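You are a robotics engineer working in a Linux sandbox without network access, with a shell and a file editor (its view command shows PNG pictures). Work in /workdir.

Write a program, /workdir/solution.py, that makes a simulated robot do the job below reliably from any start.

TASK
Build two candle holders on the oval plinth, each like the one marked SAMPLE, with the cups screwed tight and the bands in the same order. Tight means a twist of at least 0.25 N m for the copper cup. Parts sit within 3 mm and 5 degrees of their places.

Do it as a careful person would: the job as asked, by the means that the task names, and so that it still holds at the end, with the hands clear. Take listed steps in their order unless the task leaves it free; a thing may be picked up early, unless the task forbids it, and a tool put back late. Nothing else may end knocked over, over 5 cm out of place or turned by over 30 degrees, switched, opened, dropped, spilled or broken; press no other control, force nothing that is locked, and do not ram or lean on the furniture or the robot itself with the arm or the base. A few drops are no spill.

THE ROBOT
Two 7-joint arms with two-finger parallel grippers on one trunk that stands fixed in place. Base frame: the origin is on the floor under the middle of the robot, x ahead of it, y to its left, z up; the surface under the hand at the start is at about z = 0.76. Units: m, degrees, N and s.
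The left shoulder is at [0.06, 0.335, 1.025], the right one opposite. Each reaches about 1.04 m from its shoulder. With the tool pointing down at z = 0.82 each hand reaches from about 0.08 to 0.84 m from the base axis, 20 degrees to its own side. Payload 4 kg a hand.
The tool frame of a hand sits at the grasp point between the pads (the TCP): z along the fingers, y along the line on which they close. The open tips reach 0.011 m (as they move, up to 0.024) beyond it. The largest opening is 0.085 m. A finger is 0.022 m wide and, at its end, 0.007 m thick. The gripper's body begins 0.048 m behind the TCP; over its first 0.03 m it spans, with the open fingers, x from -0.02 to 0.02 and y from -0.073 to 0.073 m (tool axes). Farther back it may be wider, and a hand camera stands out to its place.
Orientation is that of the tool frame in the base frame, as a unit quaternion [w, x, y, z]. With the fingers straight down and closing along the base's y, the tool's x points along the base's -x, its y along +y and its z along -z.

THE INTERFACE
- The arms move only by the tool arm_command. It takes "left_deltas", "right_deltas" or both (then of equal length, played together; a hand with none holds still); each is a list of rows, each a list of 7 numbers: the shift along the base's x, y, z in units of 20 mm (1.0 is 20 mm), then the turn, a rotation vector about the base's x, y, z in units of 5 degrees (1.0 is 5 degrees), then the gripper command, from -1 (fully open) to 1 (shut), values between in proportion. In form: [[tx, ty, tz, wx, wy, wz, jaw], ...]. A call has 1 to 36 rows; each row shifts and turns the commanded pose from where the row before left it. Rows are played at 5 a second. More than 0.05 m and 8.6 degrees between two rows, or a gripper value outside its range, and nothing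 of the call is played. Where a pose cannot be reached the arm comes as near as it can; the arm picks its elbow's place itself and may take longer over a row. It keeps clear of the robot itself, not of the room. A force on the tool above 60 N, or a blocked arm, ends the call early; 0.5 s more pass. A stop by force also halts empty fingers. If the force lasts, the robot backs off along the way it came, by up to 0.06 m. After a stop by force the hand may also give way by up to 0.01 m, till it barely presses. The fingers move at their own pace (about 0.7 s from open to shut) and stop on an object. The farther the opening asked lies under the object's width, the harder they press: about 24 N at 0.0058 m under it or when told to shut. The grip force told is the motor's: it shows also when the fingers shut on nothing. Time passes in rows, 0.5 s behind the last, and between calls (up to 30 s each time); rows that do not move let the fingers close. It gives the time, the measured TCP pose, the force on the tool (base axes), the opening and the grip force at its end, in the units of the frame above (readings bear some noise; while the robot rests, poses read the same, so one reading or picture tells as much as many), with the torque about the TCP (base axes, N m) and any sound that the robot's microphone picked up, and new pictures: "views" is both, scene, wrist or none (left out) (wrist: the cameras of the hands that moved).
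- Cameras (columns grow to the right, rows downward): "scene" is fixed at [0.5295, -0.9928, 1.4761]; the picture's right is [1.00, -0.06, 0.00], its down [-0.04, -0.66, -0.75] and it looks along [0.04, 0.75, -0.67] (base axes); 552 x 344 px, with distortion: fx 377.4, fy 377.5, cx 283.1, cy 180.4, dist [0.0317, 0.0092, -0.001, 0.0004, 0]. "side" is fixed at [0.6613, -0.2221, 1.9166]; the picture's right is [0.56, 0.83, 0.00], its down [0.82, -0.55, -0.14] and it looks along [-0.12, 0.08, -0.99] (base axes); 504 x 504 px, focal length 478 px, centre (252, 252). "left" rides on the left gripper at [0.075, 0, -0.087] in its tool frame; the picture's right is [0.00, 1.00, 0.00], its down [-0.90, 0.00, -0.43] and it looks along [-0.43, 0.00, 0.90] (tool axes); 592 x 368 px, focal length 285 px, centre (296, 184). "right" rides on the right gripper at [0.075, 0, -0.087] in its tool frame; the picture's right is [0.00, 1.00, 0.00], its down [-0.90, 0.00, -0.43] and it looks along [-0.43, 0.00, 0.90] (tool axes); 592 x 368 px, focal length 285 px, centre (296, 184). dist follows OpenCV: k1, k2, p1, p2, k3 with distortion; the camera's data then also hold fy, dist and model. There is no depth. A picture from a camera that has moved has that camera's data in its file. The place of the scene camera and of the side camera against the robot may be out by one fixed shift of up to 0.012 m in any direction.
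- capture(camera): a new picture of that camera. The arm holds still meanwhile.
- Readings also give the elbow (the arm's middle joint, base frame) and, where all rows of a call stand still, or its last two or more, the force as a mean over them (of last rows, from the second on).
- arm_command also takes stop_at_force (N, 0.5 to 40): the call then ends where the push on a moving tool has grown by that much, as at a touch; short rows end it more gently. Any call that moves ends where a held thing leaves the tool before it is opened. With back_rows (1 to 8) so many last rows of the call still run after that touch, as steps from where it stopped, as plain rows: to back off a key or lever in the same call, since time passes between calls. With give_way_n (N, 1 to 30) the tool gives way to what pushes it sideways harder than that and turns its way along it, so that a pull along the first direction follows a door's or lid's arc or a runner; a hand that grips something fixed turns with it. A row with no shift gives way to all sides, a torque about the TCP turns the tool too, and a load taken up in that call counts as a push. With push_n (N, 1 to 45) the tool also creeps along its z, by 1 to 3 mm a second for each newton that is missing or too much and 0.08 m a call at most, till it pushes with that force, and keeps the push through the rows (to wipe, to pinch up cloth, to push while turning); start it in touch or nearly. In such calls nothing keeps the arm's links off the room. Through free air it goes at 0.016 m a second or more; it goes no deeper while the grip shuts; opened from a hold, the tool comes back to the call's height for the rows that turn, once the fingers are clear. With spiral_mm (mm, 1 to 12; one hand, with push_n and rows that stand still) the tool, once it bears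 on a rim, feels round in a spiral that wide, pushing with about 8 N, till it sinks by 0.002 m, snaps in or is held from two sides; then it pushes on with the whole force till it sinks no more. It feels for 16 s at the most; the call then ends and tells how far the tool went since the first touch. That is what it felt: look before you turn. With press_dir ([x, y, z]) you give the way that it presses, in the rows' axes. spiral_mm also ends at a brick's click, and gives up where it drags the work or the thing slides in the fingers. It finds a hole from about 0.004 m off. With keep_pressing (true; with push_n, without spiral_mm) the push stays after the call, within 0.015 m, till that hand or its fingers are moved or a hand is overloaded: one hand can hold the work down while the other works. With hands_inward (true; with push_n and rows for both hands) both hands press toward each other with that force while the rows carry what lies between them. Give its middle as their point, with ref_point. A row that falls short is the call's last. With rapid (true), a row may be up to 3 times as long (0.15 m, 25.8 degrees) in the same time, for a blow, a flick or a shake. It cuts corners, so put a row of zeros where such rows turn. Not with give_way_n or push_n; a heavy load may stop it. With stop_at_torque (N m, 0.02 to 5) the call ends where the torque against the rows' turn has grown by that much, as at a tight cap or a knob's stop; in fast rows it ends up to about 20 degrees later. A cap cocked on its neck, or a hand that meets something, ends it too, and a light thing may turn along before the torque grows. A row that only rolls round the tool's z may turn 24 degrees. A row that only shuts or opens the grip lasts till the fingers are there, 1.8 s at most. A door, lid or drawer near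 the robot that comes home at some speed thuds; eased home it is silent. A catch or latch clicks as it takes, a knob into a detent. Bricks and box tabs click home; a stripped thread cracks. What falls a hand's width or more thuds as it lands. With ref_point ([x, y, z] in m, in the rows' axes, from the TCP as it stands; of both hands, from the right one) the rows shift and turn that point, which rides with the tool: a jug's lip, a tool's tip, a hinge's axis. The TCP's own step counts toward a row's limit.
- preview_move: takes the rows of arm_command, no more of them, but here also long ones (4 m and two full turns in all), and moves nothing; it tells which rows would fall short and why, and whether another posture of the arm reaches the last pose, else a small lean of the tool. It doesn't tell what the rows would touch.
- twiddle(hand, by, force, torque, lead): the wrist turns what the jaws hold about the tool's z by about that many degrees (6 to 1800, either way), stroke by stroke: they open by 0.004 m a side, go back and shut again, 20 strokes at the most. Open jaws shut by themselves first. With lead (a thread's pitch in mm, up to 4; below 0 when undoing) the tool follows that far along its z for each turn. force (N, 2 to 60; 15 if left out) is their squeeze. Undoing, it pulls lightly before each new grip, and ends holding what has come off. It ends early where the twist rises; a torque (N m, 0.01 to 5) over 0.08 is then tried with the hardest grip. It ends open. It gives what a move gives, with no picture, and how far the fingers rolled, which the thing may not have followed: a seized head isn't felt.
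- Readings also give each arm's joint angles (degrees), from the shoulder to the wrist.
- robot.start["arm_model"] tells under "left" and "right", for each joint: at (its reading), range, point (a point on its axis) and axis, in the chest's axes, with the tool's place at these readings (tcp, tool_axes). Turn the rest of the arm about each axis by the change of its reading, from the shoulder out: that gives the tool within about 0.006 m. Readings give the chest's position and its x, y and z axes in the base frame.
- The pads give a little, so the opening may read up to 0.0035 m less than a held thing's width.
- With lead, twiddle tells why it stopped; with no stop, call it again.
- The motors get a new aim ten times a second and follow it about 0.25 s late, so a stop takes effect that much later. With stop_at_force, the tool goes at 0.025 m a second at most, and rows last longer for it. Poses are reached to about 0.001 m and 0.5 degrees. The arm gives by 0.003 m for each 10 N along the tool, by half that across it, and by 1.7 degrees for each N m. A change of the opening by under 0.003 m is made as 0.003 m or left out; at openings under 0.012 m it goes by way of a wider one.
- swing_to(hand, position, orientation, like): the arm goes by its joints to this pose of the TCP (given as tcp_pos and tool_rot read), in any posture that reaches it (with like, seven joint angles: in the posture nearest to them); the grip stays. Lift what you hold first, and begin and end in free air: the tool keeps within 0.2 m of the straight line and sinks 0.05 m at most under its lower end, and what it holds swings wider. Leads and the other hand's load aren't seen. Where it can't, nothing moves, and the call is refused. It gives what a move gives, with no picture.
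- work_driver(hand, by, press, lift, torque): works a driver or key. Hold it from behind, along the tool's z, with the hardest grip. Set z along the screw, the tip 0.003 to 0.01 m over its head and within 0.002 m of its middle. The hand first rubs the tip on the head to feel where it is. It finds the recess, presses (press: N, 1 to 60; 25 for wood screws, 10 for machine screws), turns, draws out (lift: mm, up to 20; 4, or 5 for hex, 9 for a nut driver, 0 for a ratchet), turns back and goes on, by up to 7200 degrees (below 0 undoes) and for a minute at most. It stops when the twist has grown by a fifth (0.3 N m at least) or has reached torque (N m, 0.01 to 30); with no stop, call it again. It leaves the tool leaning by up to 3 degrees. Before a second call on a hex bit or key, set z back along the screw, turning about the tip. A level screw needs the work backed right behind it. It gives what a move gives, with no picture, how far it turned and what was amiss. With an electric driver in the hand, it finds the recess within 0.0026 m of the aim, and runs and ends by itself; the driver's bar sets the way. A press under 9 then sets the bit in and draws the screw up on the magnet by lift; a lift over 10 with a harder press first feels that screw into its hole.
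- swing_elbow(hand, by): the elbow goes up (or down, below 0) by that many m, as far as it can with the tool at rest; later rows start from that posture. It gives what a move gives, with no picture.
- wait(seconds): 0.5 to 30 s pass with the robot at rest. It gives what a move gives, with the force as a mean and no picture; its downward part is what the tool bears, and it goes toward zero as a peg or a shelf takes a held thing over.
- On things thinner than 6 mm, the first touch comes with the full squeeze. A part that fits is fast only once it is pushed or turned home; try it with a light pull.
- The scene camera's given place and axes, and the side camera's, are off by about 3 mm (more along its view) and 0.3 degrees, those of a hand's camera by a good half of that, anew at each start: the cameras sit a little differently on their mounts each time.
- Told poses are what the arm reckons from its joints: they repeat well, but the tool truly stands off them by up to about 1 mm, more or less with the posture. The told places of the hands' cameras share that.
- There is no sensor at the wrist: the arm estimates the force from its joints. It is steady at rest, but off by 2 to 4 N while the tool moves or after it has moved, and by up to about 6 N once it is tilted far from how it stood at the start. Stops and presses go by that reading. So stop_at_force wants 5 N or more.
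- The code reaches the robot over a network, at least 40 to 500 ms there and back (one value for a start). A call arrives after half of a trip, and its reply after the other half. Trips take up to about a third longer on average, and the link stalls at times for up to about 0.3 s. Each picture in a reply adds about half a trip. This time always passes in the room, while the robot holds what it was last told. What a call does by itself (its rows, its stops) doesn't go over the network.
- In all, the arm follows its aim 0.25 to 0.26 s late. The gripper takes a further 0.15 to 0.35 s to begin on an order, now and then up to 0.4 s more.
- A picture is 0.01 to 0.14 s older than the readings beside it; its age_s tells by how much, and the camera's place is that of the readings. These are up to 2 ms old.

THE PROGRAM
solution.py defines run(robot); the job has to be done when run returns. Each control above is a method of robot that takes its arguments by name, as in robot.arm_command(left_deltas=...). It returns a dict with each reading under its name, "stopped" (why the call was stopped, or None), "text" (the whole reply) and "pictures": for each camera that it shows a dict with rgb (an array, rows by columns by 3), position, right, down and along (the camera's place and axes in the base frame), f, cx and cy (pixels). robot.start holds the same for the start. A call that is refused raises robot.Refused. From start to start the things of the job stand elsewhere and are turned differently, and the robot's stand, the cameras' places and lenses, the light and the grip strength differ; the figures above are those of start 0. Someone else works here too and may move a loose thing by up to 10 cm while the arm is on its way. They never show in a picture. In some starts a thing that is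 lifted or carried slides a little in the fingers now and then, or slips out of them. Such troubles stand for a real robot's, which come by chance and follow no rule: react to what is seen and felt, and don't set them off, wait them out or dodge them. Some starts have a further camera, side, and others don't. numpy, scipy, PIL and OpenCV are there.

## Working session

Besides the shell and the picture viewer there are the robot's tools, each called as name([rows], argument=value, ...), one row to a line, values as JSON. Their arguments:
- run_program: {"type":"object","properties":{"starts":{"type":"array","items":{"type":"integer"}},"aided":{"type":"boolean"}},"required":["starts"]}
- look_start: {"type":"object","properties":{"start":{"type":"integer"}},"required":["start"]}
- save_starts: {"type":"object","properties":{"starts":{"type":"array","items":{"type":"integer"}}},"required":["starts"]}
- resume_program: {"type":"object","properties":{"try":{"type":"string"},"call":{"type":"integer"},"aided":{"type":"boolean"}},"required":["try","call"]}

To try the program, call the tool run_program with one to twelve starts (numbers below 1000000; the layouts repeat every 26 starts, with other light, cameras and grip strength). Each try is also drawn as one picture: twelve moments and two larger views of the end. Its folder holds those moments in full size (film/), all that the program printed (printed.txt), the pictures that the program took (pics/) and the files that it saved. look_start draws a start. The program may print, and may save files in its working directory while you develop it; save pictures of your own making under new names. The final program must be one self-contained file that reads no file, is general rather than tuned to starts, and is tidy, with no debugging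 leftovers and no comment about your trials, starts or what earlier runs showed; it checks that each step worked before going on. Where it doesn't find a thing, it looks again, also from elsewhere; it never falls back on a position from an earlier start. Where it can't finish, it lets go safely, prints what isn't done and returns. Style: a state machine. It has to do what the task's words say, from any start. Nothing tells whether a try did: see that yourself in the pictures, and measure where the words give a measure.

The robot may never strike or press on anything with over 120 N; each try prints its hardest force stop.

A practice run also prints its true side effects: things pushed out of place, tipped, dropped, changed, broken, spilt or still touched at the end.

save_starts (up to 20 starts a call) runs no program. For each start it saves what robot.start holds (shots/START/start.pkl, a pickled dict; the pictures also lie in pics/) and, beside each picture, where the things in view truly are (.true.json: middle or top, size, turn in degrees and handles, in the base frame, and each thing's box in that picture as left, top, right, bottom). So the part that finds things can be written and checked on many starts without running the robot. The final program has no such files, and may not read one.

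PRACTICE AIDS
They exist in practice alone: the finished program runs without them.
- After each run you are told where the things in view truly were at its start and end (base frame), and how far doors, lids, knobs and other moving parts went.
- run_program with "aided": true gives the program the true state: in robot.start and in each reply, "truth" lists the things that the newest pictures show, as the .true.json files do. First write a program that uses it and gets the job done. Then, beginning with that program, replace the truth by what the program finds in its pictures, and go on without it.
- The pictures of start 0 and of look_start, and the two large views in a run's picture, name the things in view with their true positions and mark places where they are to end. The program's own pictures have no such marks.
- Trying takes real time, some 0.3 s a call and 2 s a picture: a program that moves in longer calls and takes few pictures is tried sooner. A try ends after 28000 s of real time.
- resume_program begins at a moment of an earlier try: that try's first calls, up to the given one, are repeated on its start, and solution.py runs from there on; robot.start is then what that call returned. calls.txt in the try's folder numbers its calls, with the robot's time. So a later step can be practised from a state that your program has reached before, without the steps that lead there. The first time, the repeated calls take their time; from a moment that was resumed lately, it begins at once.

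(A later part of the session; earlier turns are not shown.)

```bash
cd /workdir && cat src/e_scan.py src/f_hand.py src/g_room.py
```

```text
# ---------------------------------------------------------------- finding the parts

class Chart:
    """A grid of square cells, on which pictures are laid out as seen at a given height above the table."""

    def __init__(self, low, high, cell):
        self.cell = cell
        self.xy = np.stack(np.meshgrid(*[np.arange(a, b, cell) for a, b in zip(low, high)], indexing="ij"), -1)

    def pixels(self, view, height):
        return view.project(np.dstack([self.xy, np.full(self.xy.shape[:2], TABLE + height)]))

    def colour(self, views, name, height):
        """The mean of a colour over the views, and the number of views that see each cell."""
        total = seen = 0.0
        for view in views:
            uv = self.pixels(view, height)
            clear = view.sample(view.clear, uv).astype(np.float32)
            total, seen = total + clear * view.sample(view.maps[name], uv), seen + clear
        return total / np.maximum(seen, 1), seen

    def rings(self, views, height, radii):
        """How well edges lie on circles of these radii about each cell."""
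        n = int(max(radii) / self.cell) + 3
        x, y = np.mgrid[-n:n + 1, -n:n + 1] * self.cell
        ring = sum(np.exp(-0.5 * ((np.hypot(x, y) - r) / (0.7 * self.cell)) ** 2) for r in radii)
        ring, bearing = ring / ring.sum(), 2 * np.arctan2(y, x)
        along, across, seen = np.zeros((3, *self.xy.shape[:2]), np.float32)
        for view in views:
            uv = self.pixels(view, height)
            blur = 0.4 * self.cell * view.f / max(view.pose.p[2] - TABLE - height, 0.05)
            tone = view.sample(cv2.GaussianBlur(view.tone, (0, 0), blur), uv)
            clear = cv2.erode(view.sample(view.clear, uv), np.ones((3, 3), np.uint8))
            dx, dy = (cv2.Sobel(tone, cv2.CV_32F, *d, scale=1 / 8) for d in ((0, 1), (1, 0)))
            xx, yy, xy = (dx * dx).sum(axis=2), (dy * dy).sum(axis=2), (dx * dy).sum(axis=2)
            size = np.sqrt(xx + yy)
            weight = clear / ((size + 1e-4) * (size + 2 * EDGE))
            along, across, seen = along + weight * (xx - yy), across + weight * 2 * xy, seen + clear
        score = cv2.filter2D(along, -1, ring * np.cos(bearing)) + cv2.filter2D(across, -1, ring * np.sin(bearing))
        return score / (cv2.filter2D(seen, -1, ring) + 0.3)

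    def peaks(self, score, least, spacing, most):
        """The cells of the highest local maxima, best first."""
        cells = np.argwhere((score > least) & (score == ndimage.maximum_filter(score, int(spacing / self.cell))))
        return [tuple(cell) for cell in cells[np.argsort(-score[tuple(cells.T)])][:most]]

    def spot(self, cell):
        return np.array([*self.xy[cell], TABLE])


def hue(views, name, points):
    """A colour's values at those of the points that each view shows."""
    values = np.concatenate([view.colour(name, points)[view.shows(points)] for view in views])
    return values if len(values) else np.zeros(1)


def lying(kind, middle, toward):
    """The pose of a part on its side, with its top toward this heading."""
    droop = 3.0 if kind == "cup" else 0
    pose = Pose(middle, turn(Z, toward) @ turn(Y, 90 + droop))
    rest = 0.027 if kind == "cup" else SHAPES[kind].radius
    return pose.shifted(Z * (TABLE + rest - middle[2]) - pose.axis * SHAPES[kind].height / 2)


def band_colour(views, pose):
    """The colour of a band's top face, or None where that is no band's."""
    rim = pose.apply(circle(18, 26.7))
    if hue(views, "pink", rim).mean() > 0.5:
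        return "pink"
    if hue(views, "copper", rim).mean() > 0.3:
        return None
    contrast = np.median(hue(views, "light", rim)) - np.median(hue(views, "light", pose.apply(circle(0, 40))))
    return "black" if contrast < -0.2 else "silver" if contrast > -0.05 else None


# For each kind of part: its colour, points in it that show this colour, and the least share that must.
LOOKS = {
    "foot": ("copper", np.vstack([circle(9, 24), circle(14, 18)]), 0.3),
    "bead": ("brass", np.vstack([circle(22, 6), circle(12, 5)]), 0.06),
    "candle": ("pink", np.vstack([circle(38, 12), circle(20, 8)]), 0.6),
    "cup": ("copper", np.vstack([circle(z, 18, 12) for z in (12, 35, 58, 80, 102)]), 0.4),
}


def halo(views, thing):
    """How much of the thing's close surroundings in the pictures doesn't look like the table."""
    values = []
    for view in views:
        corners = cv2.convexHull(view.project(thing.pose.apply(thing.shape.cloud)).astype(np.float32))[:, 0]
        uv = corners + 6 * unit(corners - corners.mean(axis=0))
        values += list(view.sample(view.maps["strange"], uv)[view.sample(view.clear, uv) > 0])
    return float(np.mean(values)) if values else 1.0


def coloured(thing, views):
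    """Whether the thing has the colours of its kind; a band is told its colour."""
    if thing.kind == "band":
        thing.colour = band_colour(views, thing.pose)
        return thing.colour is not None
    if thing.kind == "bead":
        face, hole = (hue(views, "light", thing.pose.apply(circle(22, radius))).mean() for radius in (6, 2))
        if face - hole < 0.1:
            return False
    if thing.kind in LOOKS:
        name, points, least = LOOKS[thing.kind]
        return hue(views, name, thing.pose.apply(points)).mean() > least
    return True


def verify(kind, views, poses, reach):
    """The thing of this kind on the table near one of these poses, where the views bear it out; else None."""
    shape = SHAPES[kind]
    shares = [view.shows(poses[0].apply(shape.cloud)).mean() for view in views]
    if max(shares) < 0.6:
        return None
    views = [view for view, share in zip(views, shares) if share > 0.3]
    pose = search(shape, views, poses, lattice(reach, 2 * int(reach / 0.001) + 1, 2))
    lies = angle(pose.axis, Z) > 45
    pose, support = fit(shape, views, pose, (0.5, 3, 3, 5, 0, 0) if lies else (3, 3, 0.5, 0, 0, 3))
    thing = Thing(kind, pose)
    thing.merit = support - 0.6 * max(halo(views, thing) - 0.25, 0)
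    return thing if thing.merit > 0.42 and coloured(thing, views) else None


def guess_upright(chart, views):
    rims = (("band", 0.018, (0.0284, 0.0255), 16), ("foot", 0.003, (0.0285,), 20), ("bead", 0.022, (0.0075, 0.0045), 12),
            ("candle", 0.038, (0.017,), 8), ("cup", 0.113, (0.024, 0.0193), 4))
    for kind, height, radii, most in rims:
        score = chart.rings(views, height, radii)
        if kind in LOOKS:
            tint, _ = chart.colour(views, LOOKS[kind][0], height)
            score = score * (cv2.blur(tint, (int(1.4 * radii[0] / chart.cell),) * 2) > LOOKS[kind][2] / 3)
        for cell in chart.peaks(score, 0.12, 0.03, most):
            yield kind, [Pose(chart.spot(cell))], 0.005


def guess_lying(chart, views, kind, height, width):
    tint, _ = chart.colour(views, LOOKS[kind][0], height)
    length = SHAPES[kind].height
    n = int((length / 2 + 0.02) / chart.cell)
    x, y = np.mgrid[-n:n + 1, -n:n + 1] * chart.cell
    headings, scores = np.arange(0, 180, 10), []
    for toward in headings:
        c, s, _ = level(toward)
        beyond = np.maximum(np.abs(x * c + y * s) - length / 2, np.abs(y * c - x * s) - width / 2)
        inside, around = beyond < 0, (beyond > 0.004) & (beyond < 0.012)
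        scores.append(cv2.filter2D(tint, -1, inside / inside.sum() - around / around.sum()))
    for cell in chart.peaks(np.max(scores, axis=0), 0.3, length / 2, 5):
        toward = headings[np.argmax([score[cell] for score in scores])]
        yield kind, [lying(kind, chart.spot(cell), toward + d + flip) for d in (-8, -4, 0, 4, 8) for flip in (0, 180)], 0.007


def find_parts(views, low, high):
    """The loose parts that the views show on the table between these corners."""
    fine, coarse = Chart(low, high, 0.0015), Chart(low, high, 0.003)
    guesses = [*guess_upright(fine, views), *guess_lying(coarse, views, "cup", 0.027, 0.05),
               *guess_lying(coarse, views, "candle", 0.017, 0.034)]
    found = [verify(kind, views, poses, reach) for kind, poses, reach in guesses]
    things = []
    for thing in sorted(filter(None, found), key=lambda thing: -thing.merit):
        if all(apart(thing.middle, other.middle) > 0.8 * (thing.shape.radius + other.shape.radius) for other in things):
            things.append(thing)
    return things


def find_plinth(views, low, high):
    """The plinth, by the half circles at its ends; None where the views show none."""
    chart = Chart(low, high, 0.002)
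    ends = [chart.spot(cell) for cell in chart.peaks(chart.rings(views, 0.016, (0.043,)), 0.08, 0.02, 20)]
    found = [verify("plinth", views, [Pose((a + b) / 2, turn(Z, heading(b - a)))], 0.003)
             for i, a in enumerate(ends) for b in ends[:i] if abs(apart(a, b) - 0.112) < 0.008]
    return max(filter(None, found), key=lambda thing: thing.merit, default=None)


def find_clutter(views, known, low, high):
    """Prisms round whatever else looks unlike the table."""
    chart = Chart(low, high, 0.004)
    views = [view.without([thing.pose.apply(thing.shape.cloud) for thing in known]) for view in views]
    strange = np.maximum(*(chart.colour(views, name, 0.005)[0] for name in ("strange", "dark"))) > 0.7
    strange = ndimage.binary_opening(strange, np.ones((5, 5)))
    return [[*xy, *xy, 0.008, TABLE + 0.03] for xy in chart.xy[::3, ::3][strange[::3, ::3]]]


def find_sample(views, low, high):
    """The finished holder, by a candle high over a copper collar; its origin is the cup's underside."""
    chart, shape, guesses = Chart(low, high, 0.004), SHAPES["sample"], []
    for height in np.arange(0.045, 0.125, 0.005):
        candle, seen = chart.colour(views, "pink", height + 0.122)
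        collar, _ = chart.colour(views, "copper", height + 0.012)
        score = cv2.blur(candle * (seen > 1), (7, 7)) * cv2.blur(collar, (7, 7))
        guesses += [(score[cell], Pose(chart.spot(cell) + height * Z)) for cell in chart.peaks(score, 0.2, 0.05, 2)]
    found = []
    for _, pose in sorted(guesses, key=lambda guess: -guess[0])[:8]:
        pose = search(shape, views, [pose], lattice(0.008, 9, 3))
        pose, support = fit(shape, views, pose, (3, 3, 3, 0, 0, 0))
        if all(read_bands(views, pose)):
            found.append(Thing("sample", pose, merit=support))
    return max(found, key=lambda thing: thing.merit, default=None)


def read_bands(views, pose):
    """The colours of the bands on the cup at this pose, lowest first; None where there is none to be seen."""
    colours = []
    for middle in (45, 63, 81, 99):
        points = pose.apply(np.vstack([circle(middle + up, 28.5, 48) for up in (-4, 0, 4)]))
        values = []
        for view in views:
            facing = unit((points - pose.p) * [1, 1, 0]) @ unit((view.pose.p - pose.p) * [1, 1, 0]) > 0.65
            seen = points[facing & view.shows(points)]
            values += zip(*(view.colour(name, seen) for name in ("pink", "copper", "light")))
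        pink, copper, light = np.median(values, axis=0) if len(values) > 9 else (0, 1, 0)
        colours.append("pink" if pink > 0.5 else None if copper > 0.5 else "black" if light < -0.85 else "silver")
    return colours


# ---------------------------------------------------------------- the hands

OPEN = 0.085
AT_EASE = [-24, 16, 0, 85, 0, 79, 0]


class Trouble(Exception):
    """A step didn't work."""


def tip_reach(gap):
    """How far the finger tips stand beyond the TCP at this opening."""
    return float(np.sqrt(0.0572 ** 2 - (gap / 2 - 0.005) ** 2) - 0.0332)


def slab(xs, corners, spacing):
    """Points along a closed line of (y, z) corners, at each of these x; mm in, m out."""
    corners = np.array(corners, float)
    line = np.vstack([np.linspace(a, b, int(np.linalg.norm(b - a) / spacing) + 1, endpoint=False)
                      for a, b in zip(corners, np.roll(corners, -1, axis=0))])
    return np.vstack([np.column_stack([np.full(len(line), x), line]) for x in xs]) / 1000


def finger_links(gap):
    """The links of both fingers in the tool frame, each as a cloud of points."""
    g, t = gap * 500, tip_reach(gap) * 1000
    links = [(11, [(g, t), (g + 7, t), (g + 7, t - 37.5), (g, t - 37.5)]),
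             (7, [(g + 7, t - 11), (g + 13, t - 12), (g + 14, t - 38)]),
             (13, [(g + 2, t - 38), (g + 14, t - 39), (g + 33, t - 50), (g + 33, t - 70), (g + 2, t - 48)]),
             (19.5, [(g, t - 44), (g + 12, t - 50), (20, -80), (6, -76)])]
    return [slab((-width, 0, width), corners, 9) * [1, side, 1] for width, corners in links for side in (1, -1)]


BODY = np.vstack([slab((55, 70, 85, 100), [(-24, -70), (24, -70), (24, -115), (-24, -115)], 20),
                  slab((-58, -45), [(-30, -85), (30, -85), (30, -115), (-30, -115)], 20),
                  slab((60, 80), [(-47, -135), (47, -135), (47, -160), (-47, -160)], 20),
                  circle(-68, 20, 8), *[circle(z, 48, 14) for z in range(-70, -360, -25)]])


def hand_cloud(gap):
    return np.vstack([*finger_links(gap), BODY])


class Hand:
    """One arm. A tool pose is made of a place, a direction and a roll; roll 0 has the camera facing outward."""

    def __init__(self, robot, name, readings):
        self.robot, self.name, self.readings = robot, name, readings
        self.side = 1 if name == "left" else -1
        self.shoulder = np.array([0.06, 0.335 * self.side, 1.025])
        self.opening = OPEN
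        self.creep = 0.0
        self.mount = self.white = None

    def read(self, what):
        return self.readings[f"{self.name}_{what}"]

    @property
    def pose(self):
        return Pose(self.read("tcp_pos"), Rotation.from_quat(np.roll(self.read("tool_rot"), -1)).as_matrix())

    @property
    def gap(self):
        return self.read("finger_gap")

    @property
    def contorted(self):
        """Whether the elbow has swung far out or the wrist has flipped over."""
        joints = self.read("joint angles")
        return abs(joints[2]) > 70 or abs(joints[4]) > 80 or joints[5] < 5

    def outward(self, p):
        return heading(p - self.shoulder)

    def frame(self, p, along, roll):
        return Pose(p, swing(-Z, along) @ turn(Z, self.outward(p) - self.side * roll) @ np.diag([1.0, -1, -1]))

    def roll(self, pose):
        yaw = heading(swing(pose.axis, -Z) @ pose.R[:, 0])
        return (self.side * (self.outward(pose.p) - yaw) + 145) % 360 - 145

    def strain(self, pose):
        """How near its limits the arm is at this pose: 0 at ease, up to 1, and endless beyond them."""
        upper, lower = 0.4208, 0.3143
        wrist = pose.p - 0.3095 * pose.axis - self.shoulder
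        span = np.linalg.norm(wrist)
        if not 0.3 < span < 0.718 or wrist[0] < 0.18:
            return np.inf
        bend = np.arccos((span ** 2 + lower ** 2 - upper ** 2) / (2 * span * lower))
        forearm = np.cos(bend) * wrist / span - np.sin(bend) * unit(Z - wrist * wrist[2] / span ** 2)
        flex = angle(forearm, pose.axis)
        return max(ramp(span, 0.68, 0.718), ramp(flex, 95, 112), ramp(flex, 35, 10)) if flex < 112 else np.inf

    def between(self, start, end, step=0.04, degrees=7.5):
        """Poses from start (left out) to end, rolling the way that the wrist's range allows."""
        rolls = self.roll(start), self.roll(end)
        spin = rolls[1] - rolls[0] + self.side * (self.outward(start.p) - self.outward(end.p))
        n = int(np.ceil(max(np.linalg.norm(end.p - start.p) / step,
                            np.hypot(spin, angle(start.axis, end.axis)) / degrees, 1)))
        return [self.frame(start.p + t * (end.p - start.p), unit(start.axis + t * (end.axis - start.axis)),
                           rolls[0] + t * (rolls[1] - rolls[0])) for t in np.arange(1, n + 1) / n]

    def rows(self, poses, split=True):
        rows, last = [], self.pose.shifted(-self.creep * Z)
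        for pose in poses:
            shift = pose.p - last.p
            spin = Rotation.from_matrix(pose.R @ last.R.T).as_rotvec(degrees=True)
            n = int(max(np.linalg.norm(shift) / 0.049, np.linalg.norm(spin) / 8.5)) + 1 if split else 1
            rows += [[*map(float, shift / 0.02 / n), *map(float, spin / 5 / n), self.jaw]] * n
            last = pose
        return rows

    @property
    def jaw(self):
        return float(1 - 2 * self.opening / OPEN)

    def can_follow(self, stations):
        """Whether the robot says that the arm gets through these poses."""
        poses = [pose for a, b in zip([self.pose, *stations], stations) for pose in self.between(a, b, 0.5, 60)]
        try:
            reply = self.robot.preview_move(**{f"{self.name}_deltas": self.rows(poses, split=False)[:36]})
        except self.robot.Refused:
            return True
        return "fall short" not in reply["text"]

    def play(self, poses, rest=0, look=False, **options):
        """Run through the poses, then stand still for some rows. Returns whether nothing stopped the arm."""
        rows = self.rows(poses) + [[0.0] * 6 + [self.jaw]] * (rest + look)
        self.creep *= not poses
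        while rows:
            chunk, rows = rows[:36], rows[36:]
            views = "wrist" if look and not rows else "none"
            self.readings.update(self.robot.arm_command(**{f"{self.name}_deltas": chunk}, views=views, **options))
            if self.readings["stopped"]:
                return False
        return True

    def go(self, poses, look=False):
        """Run through poses in free air."""
        if not self.play(poses, look=look):
            raise Trouble(f"the {self.name} arm was stopped: {self.readings['stopped']}")
        if np.linalg.norm(self.pose.p - poses[-1].p) > 0.006 or angle(self.pose.R[:, 0], poses[-1].R[:, 0]) > 4:
            raise Trouble(f"the {self.name} arm fell short")

    def settle(self, pose):
        """Go to a pose close by, and take out what error is left."""
        self.go(self.between(self.pose, pose, 0.012))
        if np.linalg.norm(self.pose.p - pose.p) > 0.0002 or angle(self.pose.axis, pose.axis) > 0.15:
            self.go([pose])

    def relax(self, pose):
        """Take the posture at ease, at this pose in free air."""
        if np.abs(np.subtract(self.read("joint angles"), AT_EASE)).max() > 35:
            orientation = np.roll(Rotation.from_matrix(pose.R).as_quat(), 1)
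            self.readings.update(self.robot.swing_to(hand=self.name, position=pose.p.tolist(),
                                                     orientation=orientation.tolist(), like=AT_EASE))

    def feel(self, pose, step, look=False):
        """Go straight to the pose, but stop at a touch. Returns how much of the way is left."""
        left = np.inf
        while not self.play(self.between(self.pose, pose, step), look=look, stop_at_force=7):
            before, left = left, np.linalg.norm(self.pose.p - pose.p)
            if before - left < 0.002 or left < 0.002 or "force" not in self.readings["stopped"]:
                break
        return float(np.linalg.norm(self.pose.p - pose.p))

    def press(self, poses, push, **options):
        """Run through the poses while pushing down, which leaves the arm's aim lower than the hand."""
        free = self.play(poses, push_n=push, press_dir=[0, 0, -1], **options)
        self.creep = 0.0007 * push * free
        return free

    def set_opening(self, opening):
        self.opening = opening
        self.play([], rest=1)

    def shot(self):
        return self.readings["pictures"][self.name], self.pose, self.gap

    def view(self, shot=None):
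        picture, tool, gap = shot or self.shot()
        return View(picture, tool * self.mount, self.white).without([tool.apply(link) for link in finger_links(gap)])

    def calibrate(self, pictures):
        self.mount = find_mount(pictures)
        self.white = np.median([picture["rgb"][:220:3, ::3] for picture in pictures], axis=(0, 1, 2))


# ---------------------------------------------------------------- keeping clear

def offsets(points, prisms):
    """How far each point is beside and above each prism."""
    start, way = prisms[:, :2], prisms[:, 2:4] - prisms[:, :2]
    flat = points[:, None, :2] - start
    along = np.clip((flat * way).sum(axis=2) / np.maximum((way * way).sum(axis=1), 1e-9), 0, 1)
    return np.linalg.norm(flat - along[..., None] * way, axis=2) - prisms[:, 4], points[:, 2:] - prisms[:, 5]


class Room:
    """Upright prisms on the table that a hand and its load keep clear of."""

    def __init__(self, things, extra=()):
        self.prisms = np.array([*(row for thing in things for row in thing.prisms()), *extra]).reshape(-1, 6)

    def near(self, points, margin):
        """Offsets between those points and prisms that may come within the margin of each other."""
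        points = points[points[:, 2] < self.prisms[:, 5].max(initial=0) + margin]
        if not len(points):
            return np.zeros((2, 0))
        low, high = points[:, :2].min(axis=0) - margin, points[:, :2].max(axis=0) + margin
        ends, radius = self.prisms[:, :4].reshape(-1, 2, 2), self.prisms[:, 4:5]
        close = np.all((ends.max(axis=1) + radius > low) & (ends.min(axis=1) - radius < high), axis=1)
        return offsets(points, self.prisms[close])

    def clearance(self, points, most=0.02):
        beside, above = self.near(points, most)
        return float(np.hypot(np.maximum(beside, 0), np.maximum(above, 0)).min(initial=most))

    def lift(self, points, margin):
        """How far the points must rise to clear everything by the margin."""
        beside, above = self.near(points, margin)
        return float(max((margin - above[beside < margin]).max(initial=0), TABLE + margin - points[:, 2].min()))

    def route(self, hand, start, goal, cloud, margin, cruise):
        """Poses that lead over everything, at least cruise over the table, to the goal or as far above it as is clear."""
        poses = [start, *hand.between(start, goal, 0.018)]
        base = min(start.p[2], goal.p[2])
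        poses = [pose.shifted(Z * (base - pose.p[2])) for pose in poses]
        clouds = [pose.apply(cloud) for pose in poses]
        lifts = np.array([self.lift(points, margin) for points in clouds])
        last = max(lifts[-1], goal.p[2] - base)
        if len(poses) > 3:
            lifts = np.maximum(lifts, [TABLE + cruise - points[:, 2].min() for points in clouds])
        lifts = ndimage.maximum_filter1d(lifts, 3)
        lifts[0], lifts[-1] = max(lifts[0], start.p[2] - base), max(lifts[-1], last)
        index = np.arange(len(poses))
        lifts = (lifts - 0.02 * np.abs(index[:, None] - index)).max(axis=1)
        across = [pose.shifted(Z * lift) for pose, lift in zip(poses, lifts)]
        return [*hand.between(start, across[0], 0.015), *across, *hand.between(across[-1], poses[-1].shifted(Z * last), 0.015)]
```

```bash
cd /workdir && cat src/h_plan.py
```

```text
# ---------------------------------------------------------------- the holders and the choice of grips

# For each kind of part: its width where it is gripped, and the height of the finger tips over its underside.
GRIPS = {"foot": (0.057, 0.002), "bead": (0.0345, 0.004), "cup": (0.049, 0.078),
         "band": (0.058, 0.003), "candle": (0.034, 0.024)}
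# Where a part that lies on its side is gripped, along its axis.
PINCHES = {"cup": 0.068, "candle": 0.026}
# Heights over the table: of each part's underside in a holder, and of the top that it has to go over or into.
SEATS = {"foot": 0.016, "bead": 0.036, "cup": 0.058, "band": 0.094, "candle": 0.155}
ENTRIES = {"foot": 0.067, "bead": 0.067, "cup": 0.067, "band": 0.171, "candle": 0.171}
BAND_HEIGHT = 0.018
SPARE = 0.014
TILTS = {0: 0.0, 15: 0.4, 25: 1.0, 35: 3.0}
RAISING_TILTS = {40: 0.3, 50: 0.0, 60: 0.4, 70: 2.0}
ROLLS = np.arange(-120, 166, 15)


def last_of(entry):
    return entry[-1]


class Step:
    """One part to go on one of the two rods (-1 or 1); it is begun once the part is on the holder."""

    def __init__(self, rod, kind, colour=None, place=0):
        self.rod, self.kind, self.colour = rod, kind, colour
        self.begun = self.done = False
        self.place, self.seat = place, SEATS[kind] + place * BAND_HEIGHT
        self.name = f"{colour} band" if colour else kind

    def pose(self, plinth):
        return Pose([*plinth.pose.apply(X * 0.055 * self.rod)[:2], TABLE + self.seat])

    def thing(self, plinth):
        return Thing(self.kind, self.pose(plinth), self.colour)


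class Move:
    """How a hand takes a thing from start to end (poses of the thing); grip is the tool's pose in the thing's frame."""

    def __init__(self, hand, thing, grip, start, end, cost, sweep=None):
        self.hand, self.thing, self.grip, self.start, self.end = hand, thing, grip, start, end
        self.cost, self.sweep = cost, sweep
        self.width = GRIPS[thing.kind][0]

    def stations(self, kind):
        """The tool poses that try the arm hardest."""
        start, end = self.start * self.grip, self.end * self.grip
        rise = max(TABLE + ENTRIES[kind] + 0.03 - self.end.p[2], 0.05) if self.builds else 0.05
        swept = [end.turned(turn(Z, yaw), self.end.p) for yaw in self.sweep or ()]
        return [start.shifted(0.06 * Z), start, end.shifted(rise * Z), end, *swept]

    @property
    def builds(self):
        return self.end.p[2] > TABLE + 0.01 and angle(self.end.axis, Z) < 45

    def load(self):
        """The hand and what it holds, in the tool's frame."""
        return np.vstack([hand_cloud(self.width), self.grip.inverse().apply(self.thing.shape.cloud)])


def grip_pose(kind, tilt, pinch=None):
    """The tool in a part's frame, leaning by tilt so that its camera rises."""
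    width, low = GRIPS[kind]
    R = turn(Y, -tilt) @ np.diag([1.0, -1, -1])
    pinch = pinch or low + 0.011 * (abs(R[0, 2]) + abs(R[2, 2]))
    return Pose(Z * pinch - R[:, 2] * (tip_reach(width) - 0.011), R)


def over(tool, height):
    """The tool pose that far up, by the way that keeps its fingers beside what they straddle."""
    up = Z - tool.R[2, 1] * tool.R[:, 1]
    return tool.shifted(up * height / up[2])


def viewpoint(seated, kind):
    """Where a held part waits, above and beside its place, for the camera to see both."""
    return seated.shifted(Z * (TABLE + ENTRIES[kind] + 0.016 - seated.p[2]) - 0.045 * seated.R[:, 0])


class Planner:
    """Weighs the ways to take up and set down a thing by reach and by the room left round the hand."""

    def __init__(self, hands, thing, others, clutter):
        self.hands, self.thing, self.others = hands, thing, others
        self.room, self.clutter = Room(others), Room([], clutter)
        self.cloud = hand_cloud(GRIPS[thing.kind][0] + SPARE)

    def cost(self, hand, tool, rise, room=None):
        strain = max(hand.strain(tool), hand.strain(tool.shifted(Z * rise)))
        if strain == np.inf or not ROLLS[0] - 5 < hand.roll(tool) < ROLLS[-1] + 10:
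            return np.inf
        points = tool.apply(self.cloud)
        gap = min((room or self.room).clearance(points), tool.apply(BODY)[:, 2].min() - TABLE)
        if gap < 0.002 or points[:, 2].min() < TABLE + 0.001:
            return np.inf
        crowding = 4 * ramp(gap, 0.016, 0.002) ** 2 + 2 * ramp(self.clutter.clearance(points), 0.012, 0) ** 2
        return 0.7 * strain + crowding + 0.3 * (hand.roll(tool) / 150) ** 2

    @staticmethod
    def turns(hand, p):
        """Upright poses at p, in clockwise order, over the wrist's range."""
        return [Pose(p, turn(Z, yaw)) for yaw in sorted(hand.outward(p) - hand.side * ROLLS, reverse=True)]

    def pick(self, hand, grip):
        """The best pose to give the thing's frame for this grip, and its cost."""
        if self.thing.upright:
            starts = [(start, 0) for start in self.turns(hand, self.thing.pose.p)]
        else:
            starts = [(self.thing.pose * Pose(R=turn(Z, 180 * (grip.axis[0] < 0) + lean)), abs(lean) / 20)
                      for lean in (0, -20, 20)]
        return min(((start, self.cost(hand, start * grip, 0.07) + dislike) for start, dislike in starts), key=last_of)

    def builds(self, step, seat):
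        """Moves that bring the upright thing to its seat on a holder."""
        room = Room([thing for thing in self.others if apart(thing.pose.p, seat) > 0.01])
        rise = ENTRIES[step.kind] - step.seat + (0.06 if step.kind == "candle" else 0.03)
        for hand in self.hands:
            ends = self.turns(hand, seat)
            for tilt, dislike in TILTS.items():
                grip = grip_pose(step.kind, tilt)
                start, cost = self.pick(hand, grip)
                if cost == np.inf:
                    continue
                costs = np.array([self.cost(hand, end * grip, rise, room) for end in ends])
                runs, count = ndimage.label(costs < 3)
                for run in range(1, count + 1):
                    fit_for = np.flatnonzero(runs == run)
                    if step.kind != "cup":
                        best = fit_for[np.argmin(costs[fit_for])]
                        yield Move(hand, self.thing, grip, start, ends[best], cost + costs[best] + dislike)
                        continue
                    for trim in (0, 1, 2):
                        arc = fit_for[trim:len(fit_for) - trim]
                        if len(arc) > 4:
                            best = arc[np.argmin(costs[arc[:-3]])]
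                            total = cost + costs[arc].mean() + dislike + 8 / len(arc)
                            sweep = 15.0 * (best - arc[0]), 15.0 * (best - arc[-1])
                            yield Move(hand, self.thing, grip, start, ends[best], total, sweep)

    def stagings(self, spots):
        """Moves that stand the thing upright on one of these spots, each given with a cost."""
        kind = self.thing.kind
        if self.thing.upright:
            grips = [(grip_pose(kind, tilt), dislike) for tilt, dislike in TILTS.items()]
        else:
            grips = [(grip_pose(kind, sign * tilt, PINCHES[kind]), dislike)
                     for tilt, dislike in RAISING_TILTS.items() for sign in (1, -1)]
        for hand in self.hands:
            for grip, dislike in grips:
                start, cost = self.pick(hand, grip)
                for spot, toll in spots if cost < np.inf else ():
                    ends = self.turns(hand, spot)
                    ends += [end * Pose(R=turn(Z, 180)) for end in ends[:5]]
                    end, more = min(((end, self.cost(hand, end * grip, 0.07)) for end in ends), key=last_of)
                    if more < np.inf:
                        yield Move(hand, self.thing, grip, start, end, cost + more + dislike + toll)

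    def shifts(self, spots):
        """Moves that lay the lying thing down again on one of these spots, turned so that it can be stood up."""
        kind, places = self.thing.kind, []
        for spot, toll in spots:
            for toward in range(90, 271, 30):
                after = copy.copy(self)
                after.thing = Thing(kind, lying(kind, spot, toward))
                if self.room.clearance(after.thing.pose.apply(self.thing.shape.cloud)) > 0.008:
                    later = min(after.pick(hand, grip_pose(kind, tilt, PINCHES[kind]))[1]
                                for hand in self.hands for tilt in (50, -50))
                    places.append((after.thing.pose, toll + later))
        for hand in self.hands:
            for tilt in (90, -90, 110, -110, 125, -125):
                grip = grip_pose(kind, tilt, PINCHES[kind] * 0.8)
                start, cost = self.pick(hand, grip)
                for place, toll in sorted(places, key=last_of)[:12] if cost < np.inf else ():
                    end = place * self.thing.pose.inverse() * start
                    total = cost + self.cost(hand, end * grip, 0.07) + toll + abs(tilt) / 90 + 2
                    if total < np.inf:
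                        yield Move(hand, self.thing, grip, start, end, total)
```

```bash
cd /workdir && cat src/i_job.py
```

```text
# ---------------------------------------------------------------- the job

AREA = (0.33, -0.75), (0.92, 0.7)
# Rounds of places to look down from: height of the camera, and its x, y for each hand.
ROUNDS = [
    (1.15, {"left": [(0.59, 0.2), (0.59, 0.42)], "right": [(0.59, 0.0), (0.59, -0.22), (0.59, -0.45)]}),
    (1.12, {"left": [(0.5, 0.08), (0.68, 0.1), (0.68, 0.33), (0.5, 0.35)],
            "right": [(0.5, -0.12), (0.68, -0.1), (0.68, -0.33), (0.66, -0.55), (0.5, -0.55), (0.5, -0.33)]}),
]
TIGHT = 0.36
# Offsets at which a part is offered to its holder, one after the other, while it doesn't go on.
TRIALS = [np.zeros(3), np.zeros(3), *circle(0, 1.2, 5)]
MOST_TROUBLES = 5


class Job:
    """The state machine: each state is a method that does its work, checks it, and returns the next state."""

    def __init__(self, robot):
        readings = dict(robot.start)
        self.hands = [Hand(robot, name, readings) for name in ("left", "right")]
        self.plinth = self.sample = self.step = self.move = self.ground = None
        self.parts, self.clutter, self.steps = [], [], []
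        self.holding = False
        self.misses = self.troubles = self.attempts = 0

    def run(self):
        state = self.survey
        while state:
            try:
                state = state()
            except (Trouble, self.hands[0].robot.Refused) as trouble:
                print(f"{state.__name__}: {trouble}")
                self.troubles += 1
                state = None if state == self.stop else self.recover if self.troubles < MOST_TROUBLES else self.stop
        self.report()

    def report(self):
        if not self.sample:
            print("Not done: the plinth and the sample were not both found.")
        for step in self.todo:
            print(f"Not done: {step.name} on holder {1 if step.rod < 0 else 2}.")
        if self.sample and not self.todo:
            print("Both holders are built.")

    # ---- what is known of the room

    @property
    def todo(self):
        return [step for step in self.steps if not step.done]

    def stacked(self):
        return [step.thing(self.plinth) for step in self.steps if step.begun]

    def everything(self, but=None):
        return [thing for thing in (*self.parts, *self.stacked(), self.plinth, self.sample) if thing and thing is not but]

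    def loose(self, things):
        """Those of the things that are no part of the holders or the sample."""
        fixed = Room([thing for thing in (self.plinth, self.sample) if thing])
        return [thing for thing in things if fixed.clearance(np.array([[*thing.middle[:2], TABLE]])) > 0.01]

    # ---- ways of moving

    def route(self, hand, goal, margin=0.014):
        """A load is carried low, so that it doesn't fall far; an empty hand keeps well above the loose parts."""
        loaded = self.holding and hand is self.move.hand
        cloud = self.move.load() if loaded else hand_cloud(hand.opening)
        return Room(self.everything(), self.clutter).route(hand, hand.pose, goal, cloud, margin, 0 if loaded else 0.08)

    def travel(self, hand, goal, look=False, margin=0.014):
        hand.go(self.route(hand, goal, margin), look)

    def aim(self, hand, eye, outward=0):
        """Put the hand's camera at eye, looking down or so many degrees ahead, and take a picture."""
        R = turn(Y, -25.5 - outward) @ np.diag([1.0, -1, -1])
        self.travel(hand, Pose(np.array(eye) - R @ MOUNT.p, R), look=True)
        return hand.shot()

    def park(self, hand):
        rest = hand.frame(np.array([0.45, 0.5 * hand.side, 1.06]), -Z, 0)
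        if np.linalg.norm(hand.pose.p - rest.p) > 0.02:
            hand.play(self.route(hand, rest, 0.04))
        if hand.pose.p[2] < 1.0:
            raise Trouble(f"the {hand.name} arm doesn't get clear")
        hand.relax(rest)

    def take_turn(self, hand):
        for other in self.hands:
            if other is not hand:
                self.park(other)

    def grip(self):
        self.move.hand.set_opening(0)
        self.holding = True
        self.check_hold()

    def let_go(self):
        self.move.hand.set_opening(self.move.width + SPARE)
        self.holding = False

    def check_hold(self):
        if abs(self.move.hand.gap - self.move.width) > 0.005:
            self.holding = False
            raise Trouble(f"the {self.move.thing.name} is not in the fingers")

    # ---- states: looking round

    def survey(self):
        height, stations = ROUNDS[self.misses % len(ROUNDS)]
        down, ahead = [], []
        for hand in self.hands:
            if hand.mount:
                self.take_turn(hand)
            hand.set_opening(OPEN)
            shots, raised = [], []
            for x, y in stations[hand.name]:
                shots.append(self.aim(hand, (x, y, height)))
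                if not self.sample and -0.3 < y < 0.3:
                    raised.append(self.aim(hand, (x, y, height), 30))
            if not hand.mount:
                hand.calibrate([picture for picture, _, _ in shots])
                self.park(hand)
            down += [hand.view(shot) for shot in shots]
            ahead += [hand.view(shot) for shot in raised]
        self.plinth = self.find_plinth_again(down)
        self.sample = self.sample or find_sample(ahead, (0.55, -0.6), (1.1, 0.6))
        down = [view.behind(self.stacked()) for view in down]
        self.parts = self.loose(find_parts(down, *AREA))
        self.clutter = find_clutter(down, self.everything(), *AREA)
        if not self.plinth or not self.sample:
            return self.look_again("the plinth or the sample")
        return self.choose if self.ground is not None else self.study_sample

    def find_plinth_again(self, views):
        """The plinth, with its rods named as before."""
        plinth = find_plinth(views, *AREA) or self.plinth
        if self.plinth and plinth.pose.R[:, 0] @ self.plinth.pose.R[:, 0] < 0:
            plinth.pose = plinth.pose * Pose(R=turn(Z, 180))
        return plinth

    def look_again(self, what):
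        self.misses += 1
        if self.misses > 3:
            print(f"Can't find {what}.")
            return self.stop
        return self.survey

    def study_sample(self):
        hand = min(self.hands, key=lambda hand: apart(hand.shoulder, self.sample.pose.p))
        self.take_turn(hand)
        eye = self.sample.pose.p + (-0.2 - 0.03 * self.misses, 0.04 * self.misses, 0.22)
        order = read_bands([hand.view(self.aim(hand, eye, 45))], self.sample.pose)
        print("The sample's bands, from below:", order)
        if not all(order):
            self.sample = None
            return self.look_again("the sample's bands")
        rods = sorted((-1, 1), key=lambda rod: -self.plinth.pose.apply(X * rod)[0])
        self.steps = [Step(rod, kind) for kind in ("foot", "bead") for rod in rods]
        for rod in rods:
            self.steps += [Step(rod, "cup"), *(Step(rod, "band", colour, k) for k, colour in enumerate(order))]
        self.steps += [Step(rod, "candle") for rod in rods]
        self.ground = cv2.convexHull(np.float32([thing.middle[:2] for thing in (*self.parts, self.plinth)]))
        return self.choose

    # ---- states: choosing what to do

    def choose(self):
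        if not self.todo:
            return self.inspect
        for hand in self.hands:
            if hand.contorted:
                self.park(hand)
        firsts = [step for k, step in enumerate(self.todo) if all(step.rod != other.rod for other in self.todo[:k])]
        for self.step in firsts:
            if not self.step.begun and not any(part.name == self.step.name for part in self.parts):
                continue
            for self.move in self.options(self.step)[:12]:
                self.take_turn(self.move.hand)
                if self.move.hand.can_follow(self.move.stations(self.step.kind)):
                    self.attempts = 0
                    return self.regrip if self.step.begun else self.pick
        return self.look_again(f"a {self.todo[0].name} that can be taken")

    def options(self, step):
        """Moves that further this step, best first."""
        seat = step.pose(self.plinth).p
        if step.begun:
            others = [thing for thing in self.everything() if apart(thing.pose.p, seat) > 0.01]
            moves = sorted(Planner(self.hands, step.thing(self.plinth), others, self.clutter).builds(step, seat),
                           key=lambda move: move.cost)
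            for move in moves:
                move.start = move.end
            return moves
        wanted = sum(other.name == step.name and not other.begun for other in self.todo)
        parts = sorted((part for part in self.parts if part.name == step.name), key=lambda part: -part.merit)[:wanted]
        side = 1 if seat[1] > self.plinth.pose.p[1] else -1
        moves = []
        for rank, part in enumerate(sorted(parts, key=lambda part: (not part.upright, -side * part.middle[1]))):
            planner = Planner(self.hands, part, self.everything(but=part), self.clutter)
            found = list(planner.builds(step, seat)) if part.upright else []
            if min((move.cost for move in found), default=np.inf) > 4:
                spots = self.free_spots(part, seat)
                found += planner.stagings(spots)
                if not part.upright and min((move.cost for move in found), default=np.inf) > 3:
                    found += planner.shifts(spots)
            moves += [(move, move.cost + 1.5 * rank) for move in found]
            if min(map(last_of, moves), default=np.inf) < 1.5 * (rank + 1) + 3 * (not part.upright):
                break
        return [move for move, _ in sorted(moves, key=last_of)]

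    def free_spots(self, part, seat):
        """A few bare places to put a part on, on its way to the seat, each with a cost."""
        room = Room(self.everything(but=part), self.clutter)
        spots = []
        for spot in lattice(0.45, 61, 2) + (*seat[:2], TABLE):
            if cv2.pointPolygonTest(self.ground, (float(spot[0]), float(spot[1])), False) > 0:
                spare = room.clearance(spot[None], 0.08) - part.shape.radius
                if spare > 0.012:
                    far = 4 * max(apart(spot, seat) - 0.2, 0) + 6 * max(spot[0] - 0.6, 0)
                    spots.append((spot, 2 * part.upright + far + ramp(spare, 0.04, 0.012)))
        best = []
        for spot, cost in sorted(spots, key=last_of):
            fresh = not part.upright or apart(spot, part.pose.p) > 0.08
            if fresh and len(best) < 6 and all(apart(spot, other) > 0.07 for other, _ in best):
                best.append((spot, cost))
        return best

    # ---- states: moving a part

    def pick(self):
        move, hand, thing = self.move, self.move.hand, self.move.thing
        hand.opening = move.width + SPARE
        self.travel(hand, over(move.start * move.grip, 0.05), look=True, margin=0.02)
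        view = hand.view().behind(self.stacked())
        self.parts.remove(thing)
        seen = verify(thing.kind, [view], [thing.pose], 0.01)
        around = self.loose(find_parts([view], thing.middle[:2] - 0.13, thing.middle[:2] + 0.13))
        self.parts += [seen] if seen else []
        new = [part for part in around if part.merit > 0.55 and all(apart(part.middle, old.middle) > 0.02 for old in self.parts)]
        self.parts += new
        if not seen or seen.name != thing.name:
            print(f"The {thing.name} is not where it was.")
            return self.choose if any(part.name == thing.name for part in new) else self.look_again(f"the {thing.name}")
        move.start = seen.pose * thing.pose.inverse() * move.start
        if Room(new).clearance((move.start * move.grip).apply(hand_cloud(hand.opening))) < 0.003:
            return self.choose
        self.take()
        self.parts.remove(seen)
        return self.line_up if move.builds else self.set_down

    def take(self):
        """Come down round the move's part and grip it."""
        move, hand = self.move, self.move.hand
        tool = move.start * move.grip
        hand.settle(over(tool, hand.pose.p[2] - tool.p[2]))
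        if hand.feel(tool, 0.005) > 0.003:
            raise Trouble(f"the fingers met something beside the {move.thing.name}")
        self.grip()
        move.grip = move.start.inverse() * hand.pose

    def see_hold(self):
        """Find in the last picture how the part now sits in the fingers, and return it as it is in the room."""
        move, hand = self.move, self.move.hand
        self.check_hold()
        shape, pose, views = move.thing.shape, hand.pose * move.grip.inverse(), [hand.view().behind(self.stacked())]
        pinch = hand.pose.apply(Z * (tip_reach(move.width) - 0.011))
        slid = search(shape, views, [pose.turned(turn(pose.R[:, 1], tilt), pinch) for tilt in range(-24, 25, 3)],
                      lattice(0.012, 25, 2)[:, [0, 2, 1]] @ pose.R.T)
        stayed, support = fit(shape, views, pose, (0.5, 0.3, 0.4, 0.2, 0.3, 0))
        slid, rival = fit(shape, views, slid, (2, 0.3, 2, 0.5, 3, 0))
        if max(support, rival) < 0.4:
            raise Trouble(f"the {move.thing.name} can't be made out in the fingers")
        pose = slid if rival > support + 0.06 + 0.005 * angle(slid.axis, stayed.axis) else stayed
        move.grip = pose.inverse() * hand.pose
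        return Thing(move.thing.kind, pose)

    def set_down(self):
        move, hand = self.move, self.move.hand
        self.travel(hand, (move.end * move.grip).shifted(0.015 * Z), look=True)
        self.see_hold()
        tool = move.end * move.grip
        hand.settle(tool.shifted(Z * max(hand.pose.p[2] - tool.p[2], 0.01)))
        left = hand.feel(tool.shifted(-0.003 * Z), 0.002)
        self.check_hold()
        if left > 0.009:
            raise Trouble(f"something is in the way of the {move.thing.name}")
        self.let_go()
        part = Thing(move.thing.kind, move.end, move.thing.colour, 1.0)
        if not part.upright:
            part.pose = lying(part.kind, part.middle, heading(part.pose.axis))
        self.parts.append(part)
        return self.choose

    def see_holder(self, view, rod, blockers=()):
        """Find in the view where the holder on this rod now stands: by its cup, or by the plinth while it has none."""
        stack = self.stacked()
        cups = [step.thing(self.plinth) for step in self.steps if step.done and step.rod == rod and step.kind == "cup"]
        if cups:
            mark, poses = cups[0], [cups[0].pose]
            stack = [thing for thing in stack if thing.kind != "cup" or apart(thing.pose.p, mark.pose.p) > 0.01]
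        else:
            mark, poses = self.plinth, [self.plinth.pose * Pose(R=turn(Z, yaw)) for yaw in np.arange(-9, 9.1, 1.5)]
        views = [view.behind([*blockers, *stack])]
        pose = search(mark.shape, views, poses, lattice(0.012, 25, 2))
        pose, support = fit(mark.shape, views, pose, (2, 2, 0.5, 0, 0, 0 if cups else 1))
        if support < 0.45:
            raise Trouble("the holder is not where it was")
        self.plinth.pose = self.plinth.pose.shifted((pose.p - mark.pose.p) * [1, 1, 0]) if cups else pose

    def line_up(self):
        move, hand, step = self.move, self.move.hand, self.step
        self.travel(hand, viewpoint(move.end, step.kind) * move.grip, look=True)
        self.see_holder(hand.view(), step.rod, [self.see_hold()])
        move.end = Pose(step.pose(self.plinth).p, move.end.R)
        return self.put_on

    def put_on(self):
        move, hand, step = self.move, self.move.hand, self.step
        entry = move.end.shifted(Z * (ENTRIES[step.kind] - step.seat) + TRIALS[self.attempts])
        depth = 0.0055 if step.kind == "cup" else 0.008
        tool = entry * move.grip
        hand.go([tool.shifted(Z * max(hand.pose.p[2] - tool.p[2], 0.008))])
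        hand.settle(tool.shifted(0.003 * Z))
        hand.feel(tool.shifted(-depth * Z), 0.001, look=True)
        held = self.see_hold().pose
        if np.linalg.norm(held.p - entry.p + depth * Z) > 0.003 or angle(held.axis, Z) > 7:
            return self.back_off()
        if step.kind == "cup":
            step.begun = True
            return self.screw
        tool, stack = hand.pose, Room([self.plinth, *self.stacked()])
        lowest = (move.end * move.grip).p[2] + 0.001
        while tool.p[2] > lowest and stack.clearance(tool.shifted(-0.002 * Z).apply(hand_cloud(move.width))) > 0.001:
            tool = tool.shifted(-0.001 * Z)
        if hand.feel(tool, 0.003) > 0.008:
            return self.back_off()
        self.let_go()
        step.begun = step.done = True
        return self.check

    def back_off(self):
        """Lift a part that doesn't go on, to line it up anew."""
        hand = self.move.hand
        rise = TABLE + ENTRIES[self.step.kind] + 0.012 - (hand.pose * self.move.grip.inverse()).p[2]
        hand.go(hand.between(hand.pose, hand.pose.shifted(Z * rise), 0.004))
        self.attempts += 1
        if self.attempts == len(TRIALS):
            raise Trouble(f"the {self.step.name} doesn't go on")
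        return self.line_up

    # ---- states: screwing a cup tight

    def regrip(self):
        move, hand, step = self.move, self.move.hand, self.step
        hand.opening = move.width + SPARE
        self.travel(hand, viewpoint(move.end, "cup").shifted(0.03 * Z) * move.grip, look=True)
        view = hand.view()
        self.see_holder(view, step.rod)
        self.see_seated(view, step)
        move.start = Pose(step.pose(self.plinth).p + 0.002 * Z, move.end.R)
        self.take()
        return self.screw

    def twist(self, axis, degrees, push, **options):
        """Turn the held cup clockwise while pressing the holder down, and let go.

        Returns the turn made, the twist that letting go took off the hand, and whether the stroke ran to its end.
        """
        hand = self.move.hand
        start = hand.pose
        n = int(np.ceil(degrees / (8 if options else 2)))
        free = hand.press([start.turned(turn(Z, -degrees * k / n), axis) for k in range(1, n + 1)], push, **options)
        self.check_hold()
        torque = hand.read("torque")[2]
        self.let_go()
        made = (heading(start.R[:, 1]) - heading(hand.pose.R[:, 1]) + 20) % 360 - 20
        return made, torque - hand.read("torque")[2], free

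    def screw(self):
        move, hand = self.move, self.move.hand
        home = hand.pose
        axis = (home * move.grip.inverse()).p
        first, last = move.sweep
        at, turned, stiff, twists = 0.0, 0.0, False, []
        while turned < 2400:
            if stiff:
                made, torque, free = self.twist(axis, 10, 16)
            else:
                made, torque, free = self.twist(axis, at - last, 12, stop_at_torque=0.3)
            twists = twists + [torque] if stiff else []
            if stiff and (torque > TIGHT or len(twists) > 2 and min(twists[-3:]) > 0.28):
                print(f"The cup is tight after {turned:.0f} degrees, with a twist of {torque:.2f} N m.")
                self.step.done = True
                return self.check
            stiff = not free or torque > 0.15
            at, turned = at - made, turned + made
            goal = first if not stiff or at - last < 15 else at
            sunk = home.shifted(-Z * min(turned / 360, 4) * 0.001)
            poses = [sunk.turned(turn(Z, a), axis) for a in np.linspace(at, goal, int(abs(goal - at) / 8) + 2)[1:]]
            hand.go(poses)
            if np.linalg.norm(hand.pose.p - poses[-1].p) > 0.001:
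                hand.go(poses[-1:])
            at = goal
            self.grip()
        raise Trouble("the cup doesn't get tight")

    # ---- states: checking the work

    def look_at(self, hand, target):
        """A slanting view of a point on a holder, from a side that the arm reaches and the other holder leaves free."""
        other = max((self.plinth.pose.apply(X * 0.055 * rod) for rod in (-1, 1)), key=lambda p: apart(p, target))
        choices = []
        for yaw in hand.outward(target) - hand.side * ROLLS:
            R = turn(Z, yaw) @ turn(Y, 19.5) @ np.diag([1.0, -1, -1])
            tool = Pose(target - R @ (MOUNT.p + 0.23 * MOUNT.axis), R)
            hidden = ramp(angle(level(yaw), (other - target) * [1, 1, 0]), 70, 40)
            choices.append((tool, hand.strain(tool) + 3 * hidden + abs(hand.roll(tool) - hand.roll(hand.pose)) / 200))
        self.travel(hand, hand.pose.shifted(0.01 * Z))
        hand.opening = OPEN
        self.travel(hand, min(choices, key=last_of)[0], look=True)
        return hand.view()

    def see_seated(self, view, step):
        """Make sure that the view shows the step's part in its place; else the step is to be done anew."""
        thing = step.thing(self.plinth)
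        if step.colour:
            seated = read_bands([view], Step(step.rod, "cup").pose(self.plinth))[step.place] == step.colour
        else:
            others = [other for other in self.stacked() if np.linalg.norm(other.pose.p - thing.pose.p) > 0.001]
            views = [view.behind(others)]
            pose = search(thing.shape, views, [thing.pose], lattice(0.002, 5, 3))
            pose, support = fit(thing.shape, views, pose, (1, 1, 1, 2, 2, 0))
            seated = support > 0.45 and abs(pose.p[2] - thing.pose.p[2]) < 0.005 and angle(pose.axis, Z) < 5
        if not seated:
            step.begun = step.done = False
            raise Trouble(f"the {step.name} is not in its place")

    def check(self):
        step = self.step
        view = self.look_at(self.move.hand, step.thing(self.plinth).middle)
        self.see_holder(view, step.rod)
        self.see_seated(view, step)
        self.misses = self.troubles = 0
        return self.choose

    def inspect(self):
        return self.stop

    # ---- states: trouble and the end

    def recover(self):
        if self.move:
            hand = self.move.hand
            if self.holding and not self.step.begun:
                return self.put_back
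            hand.set_opening(max(hand.opening, self.move.width + SPARE))
            self.holding = False
            self.travel(hand, hand.pose.shifted(0.03 * Z))
        return self.survey

    def put_back(self):
        move, hand = self.move, self.move.hand
        self.check_hold()
        tool = move.start * move.grip
        self.travel(hand, tool.shifted(0.015 * Z))
        hand.feel(tool.shifted(-0.003 * Z), 0.002)
        self.let_go()
        return self.recover

    def stop(self):
        for hand in self.hands:
            self.park(hand)
        return None


def run(robot):
    Job(robot).run()
```

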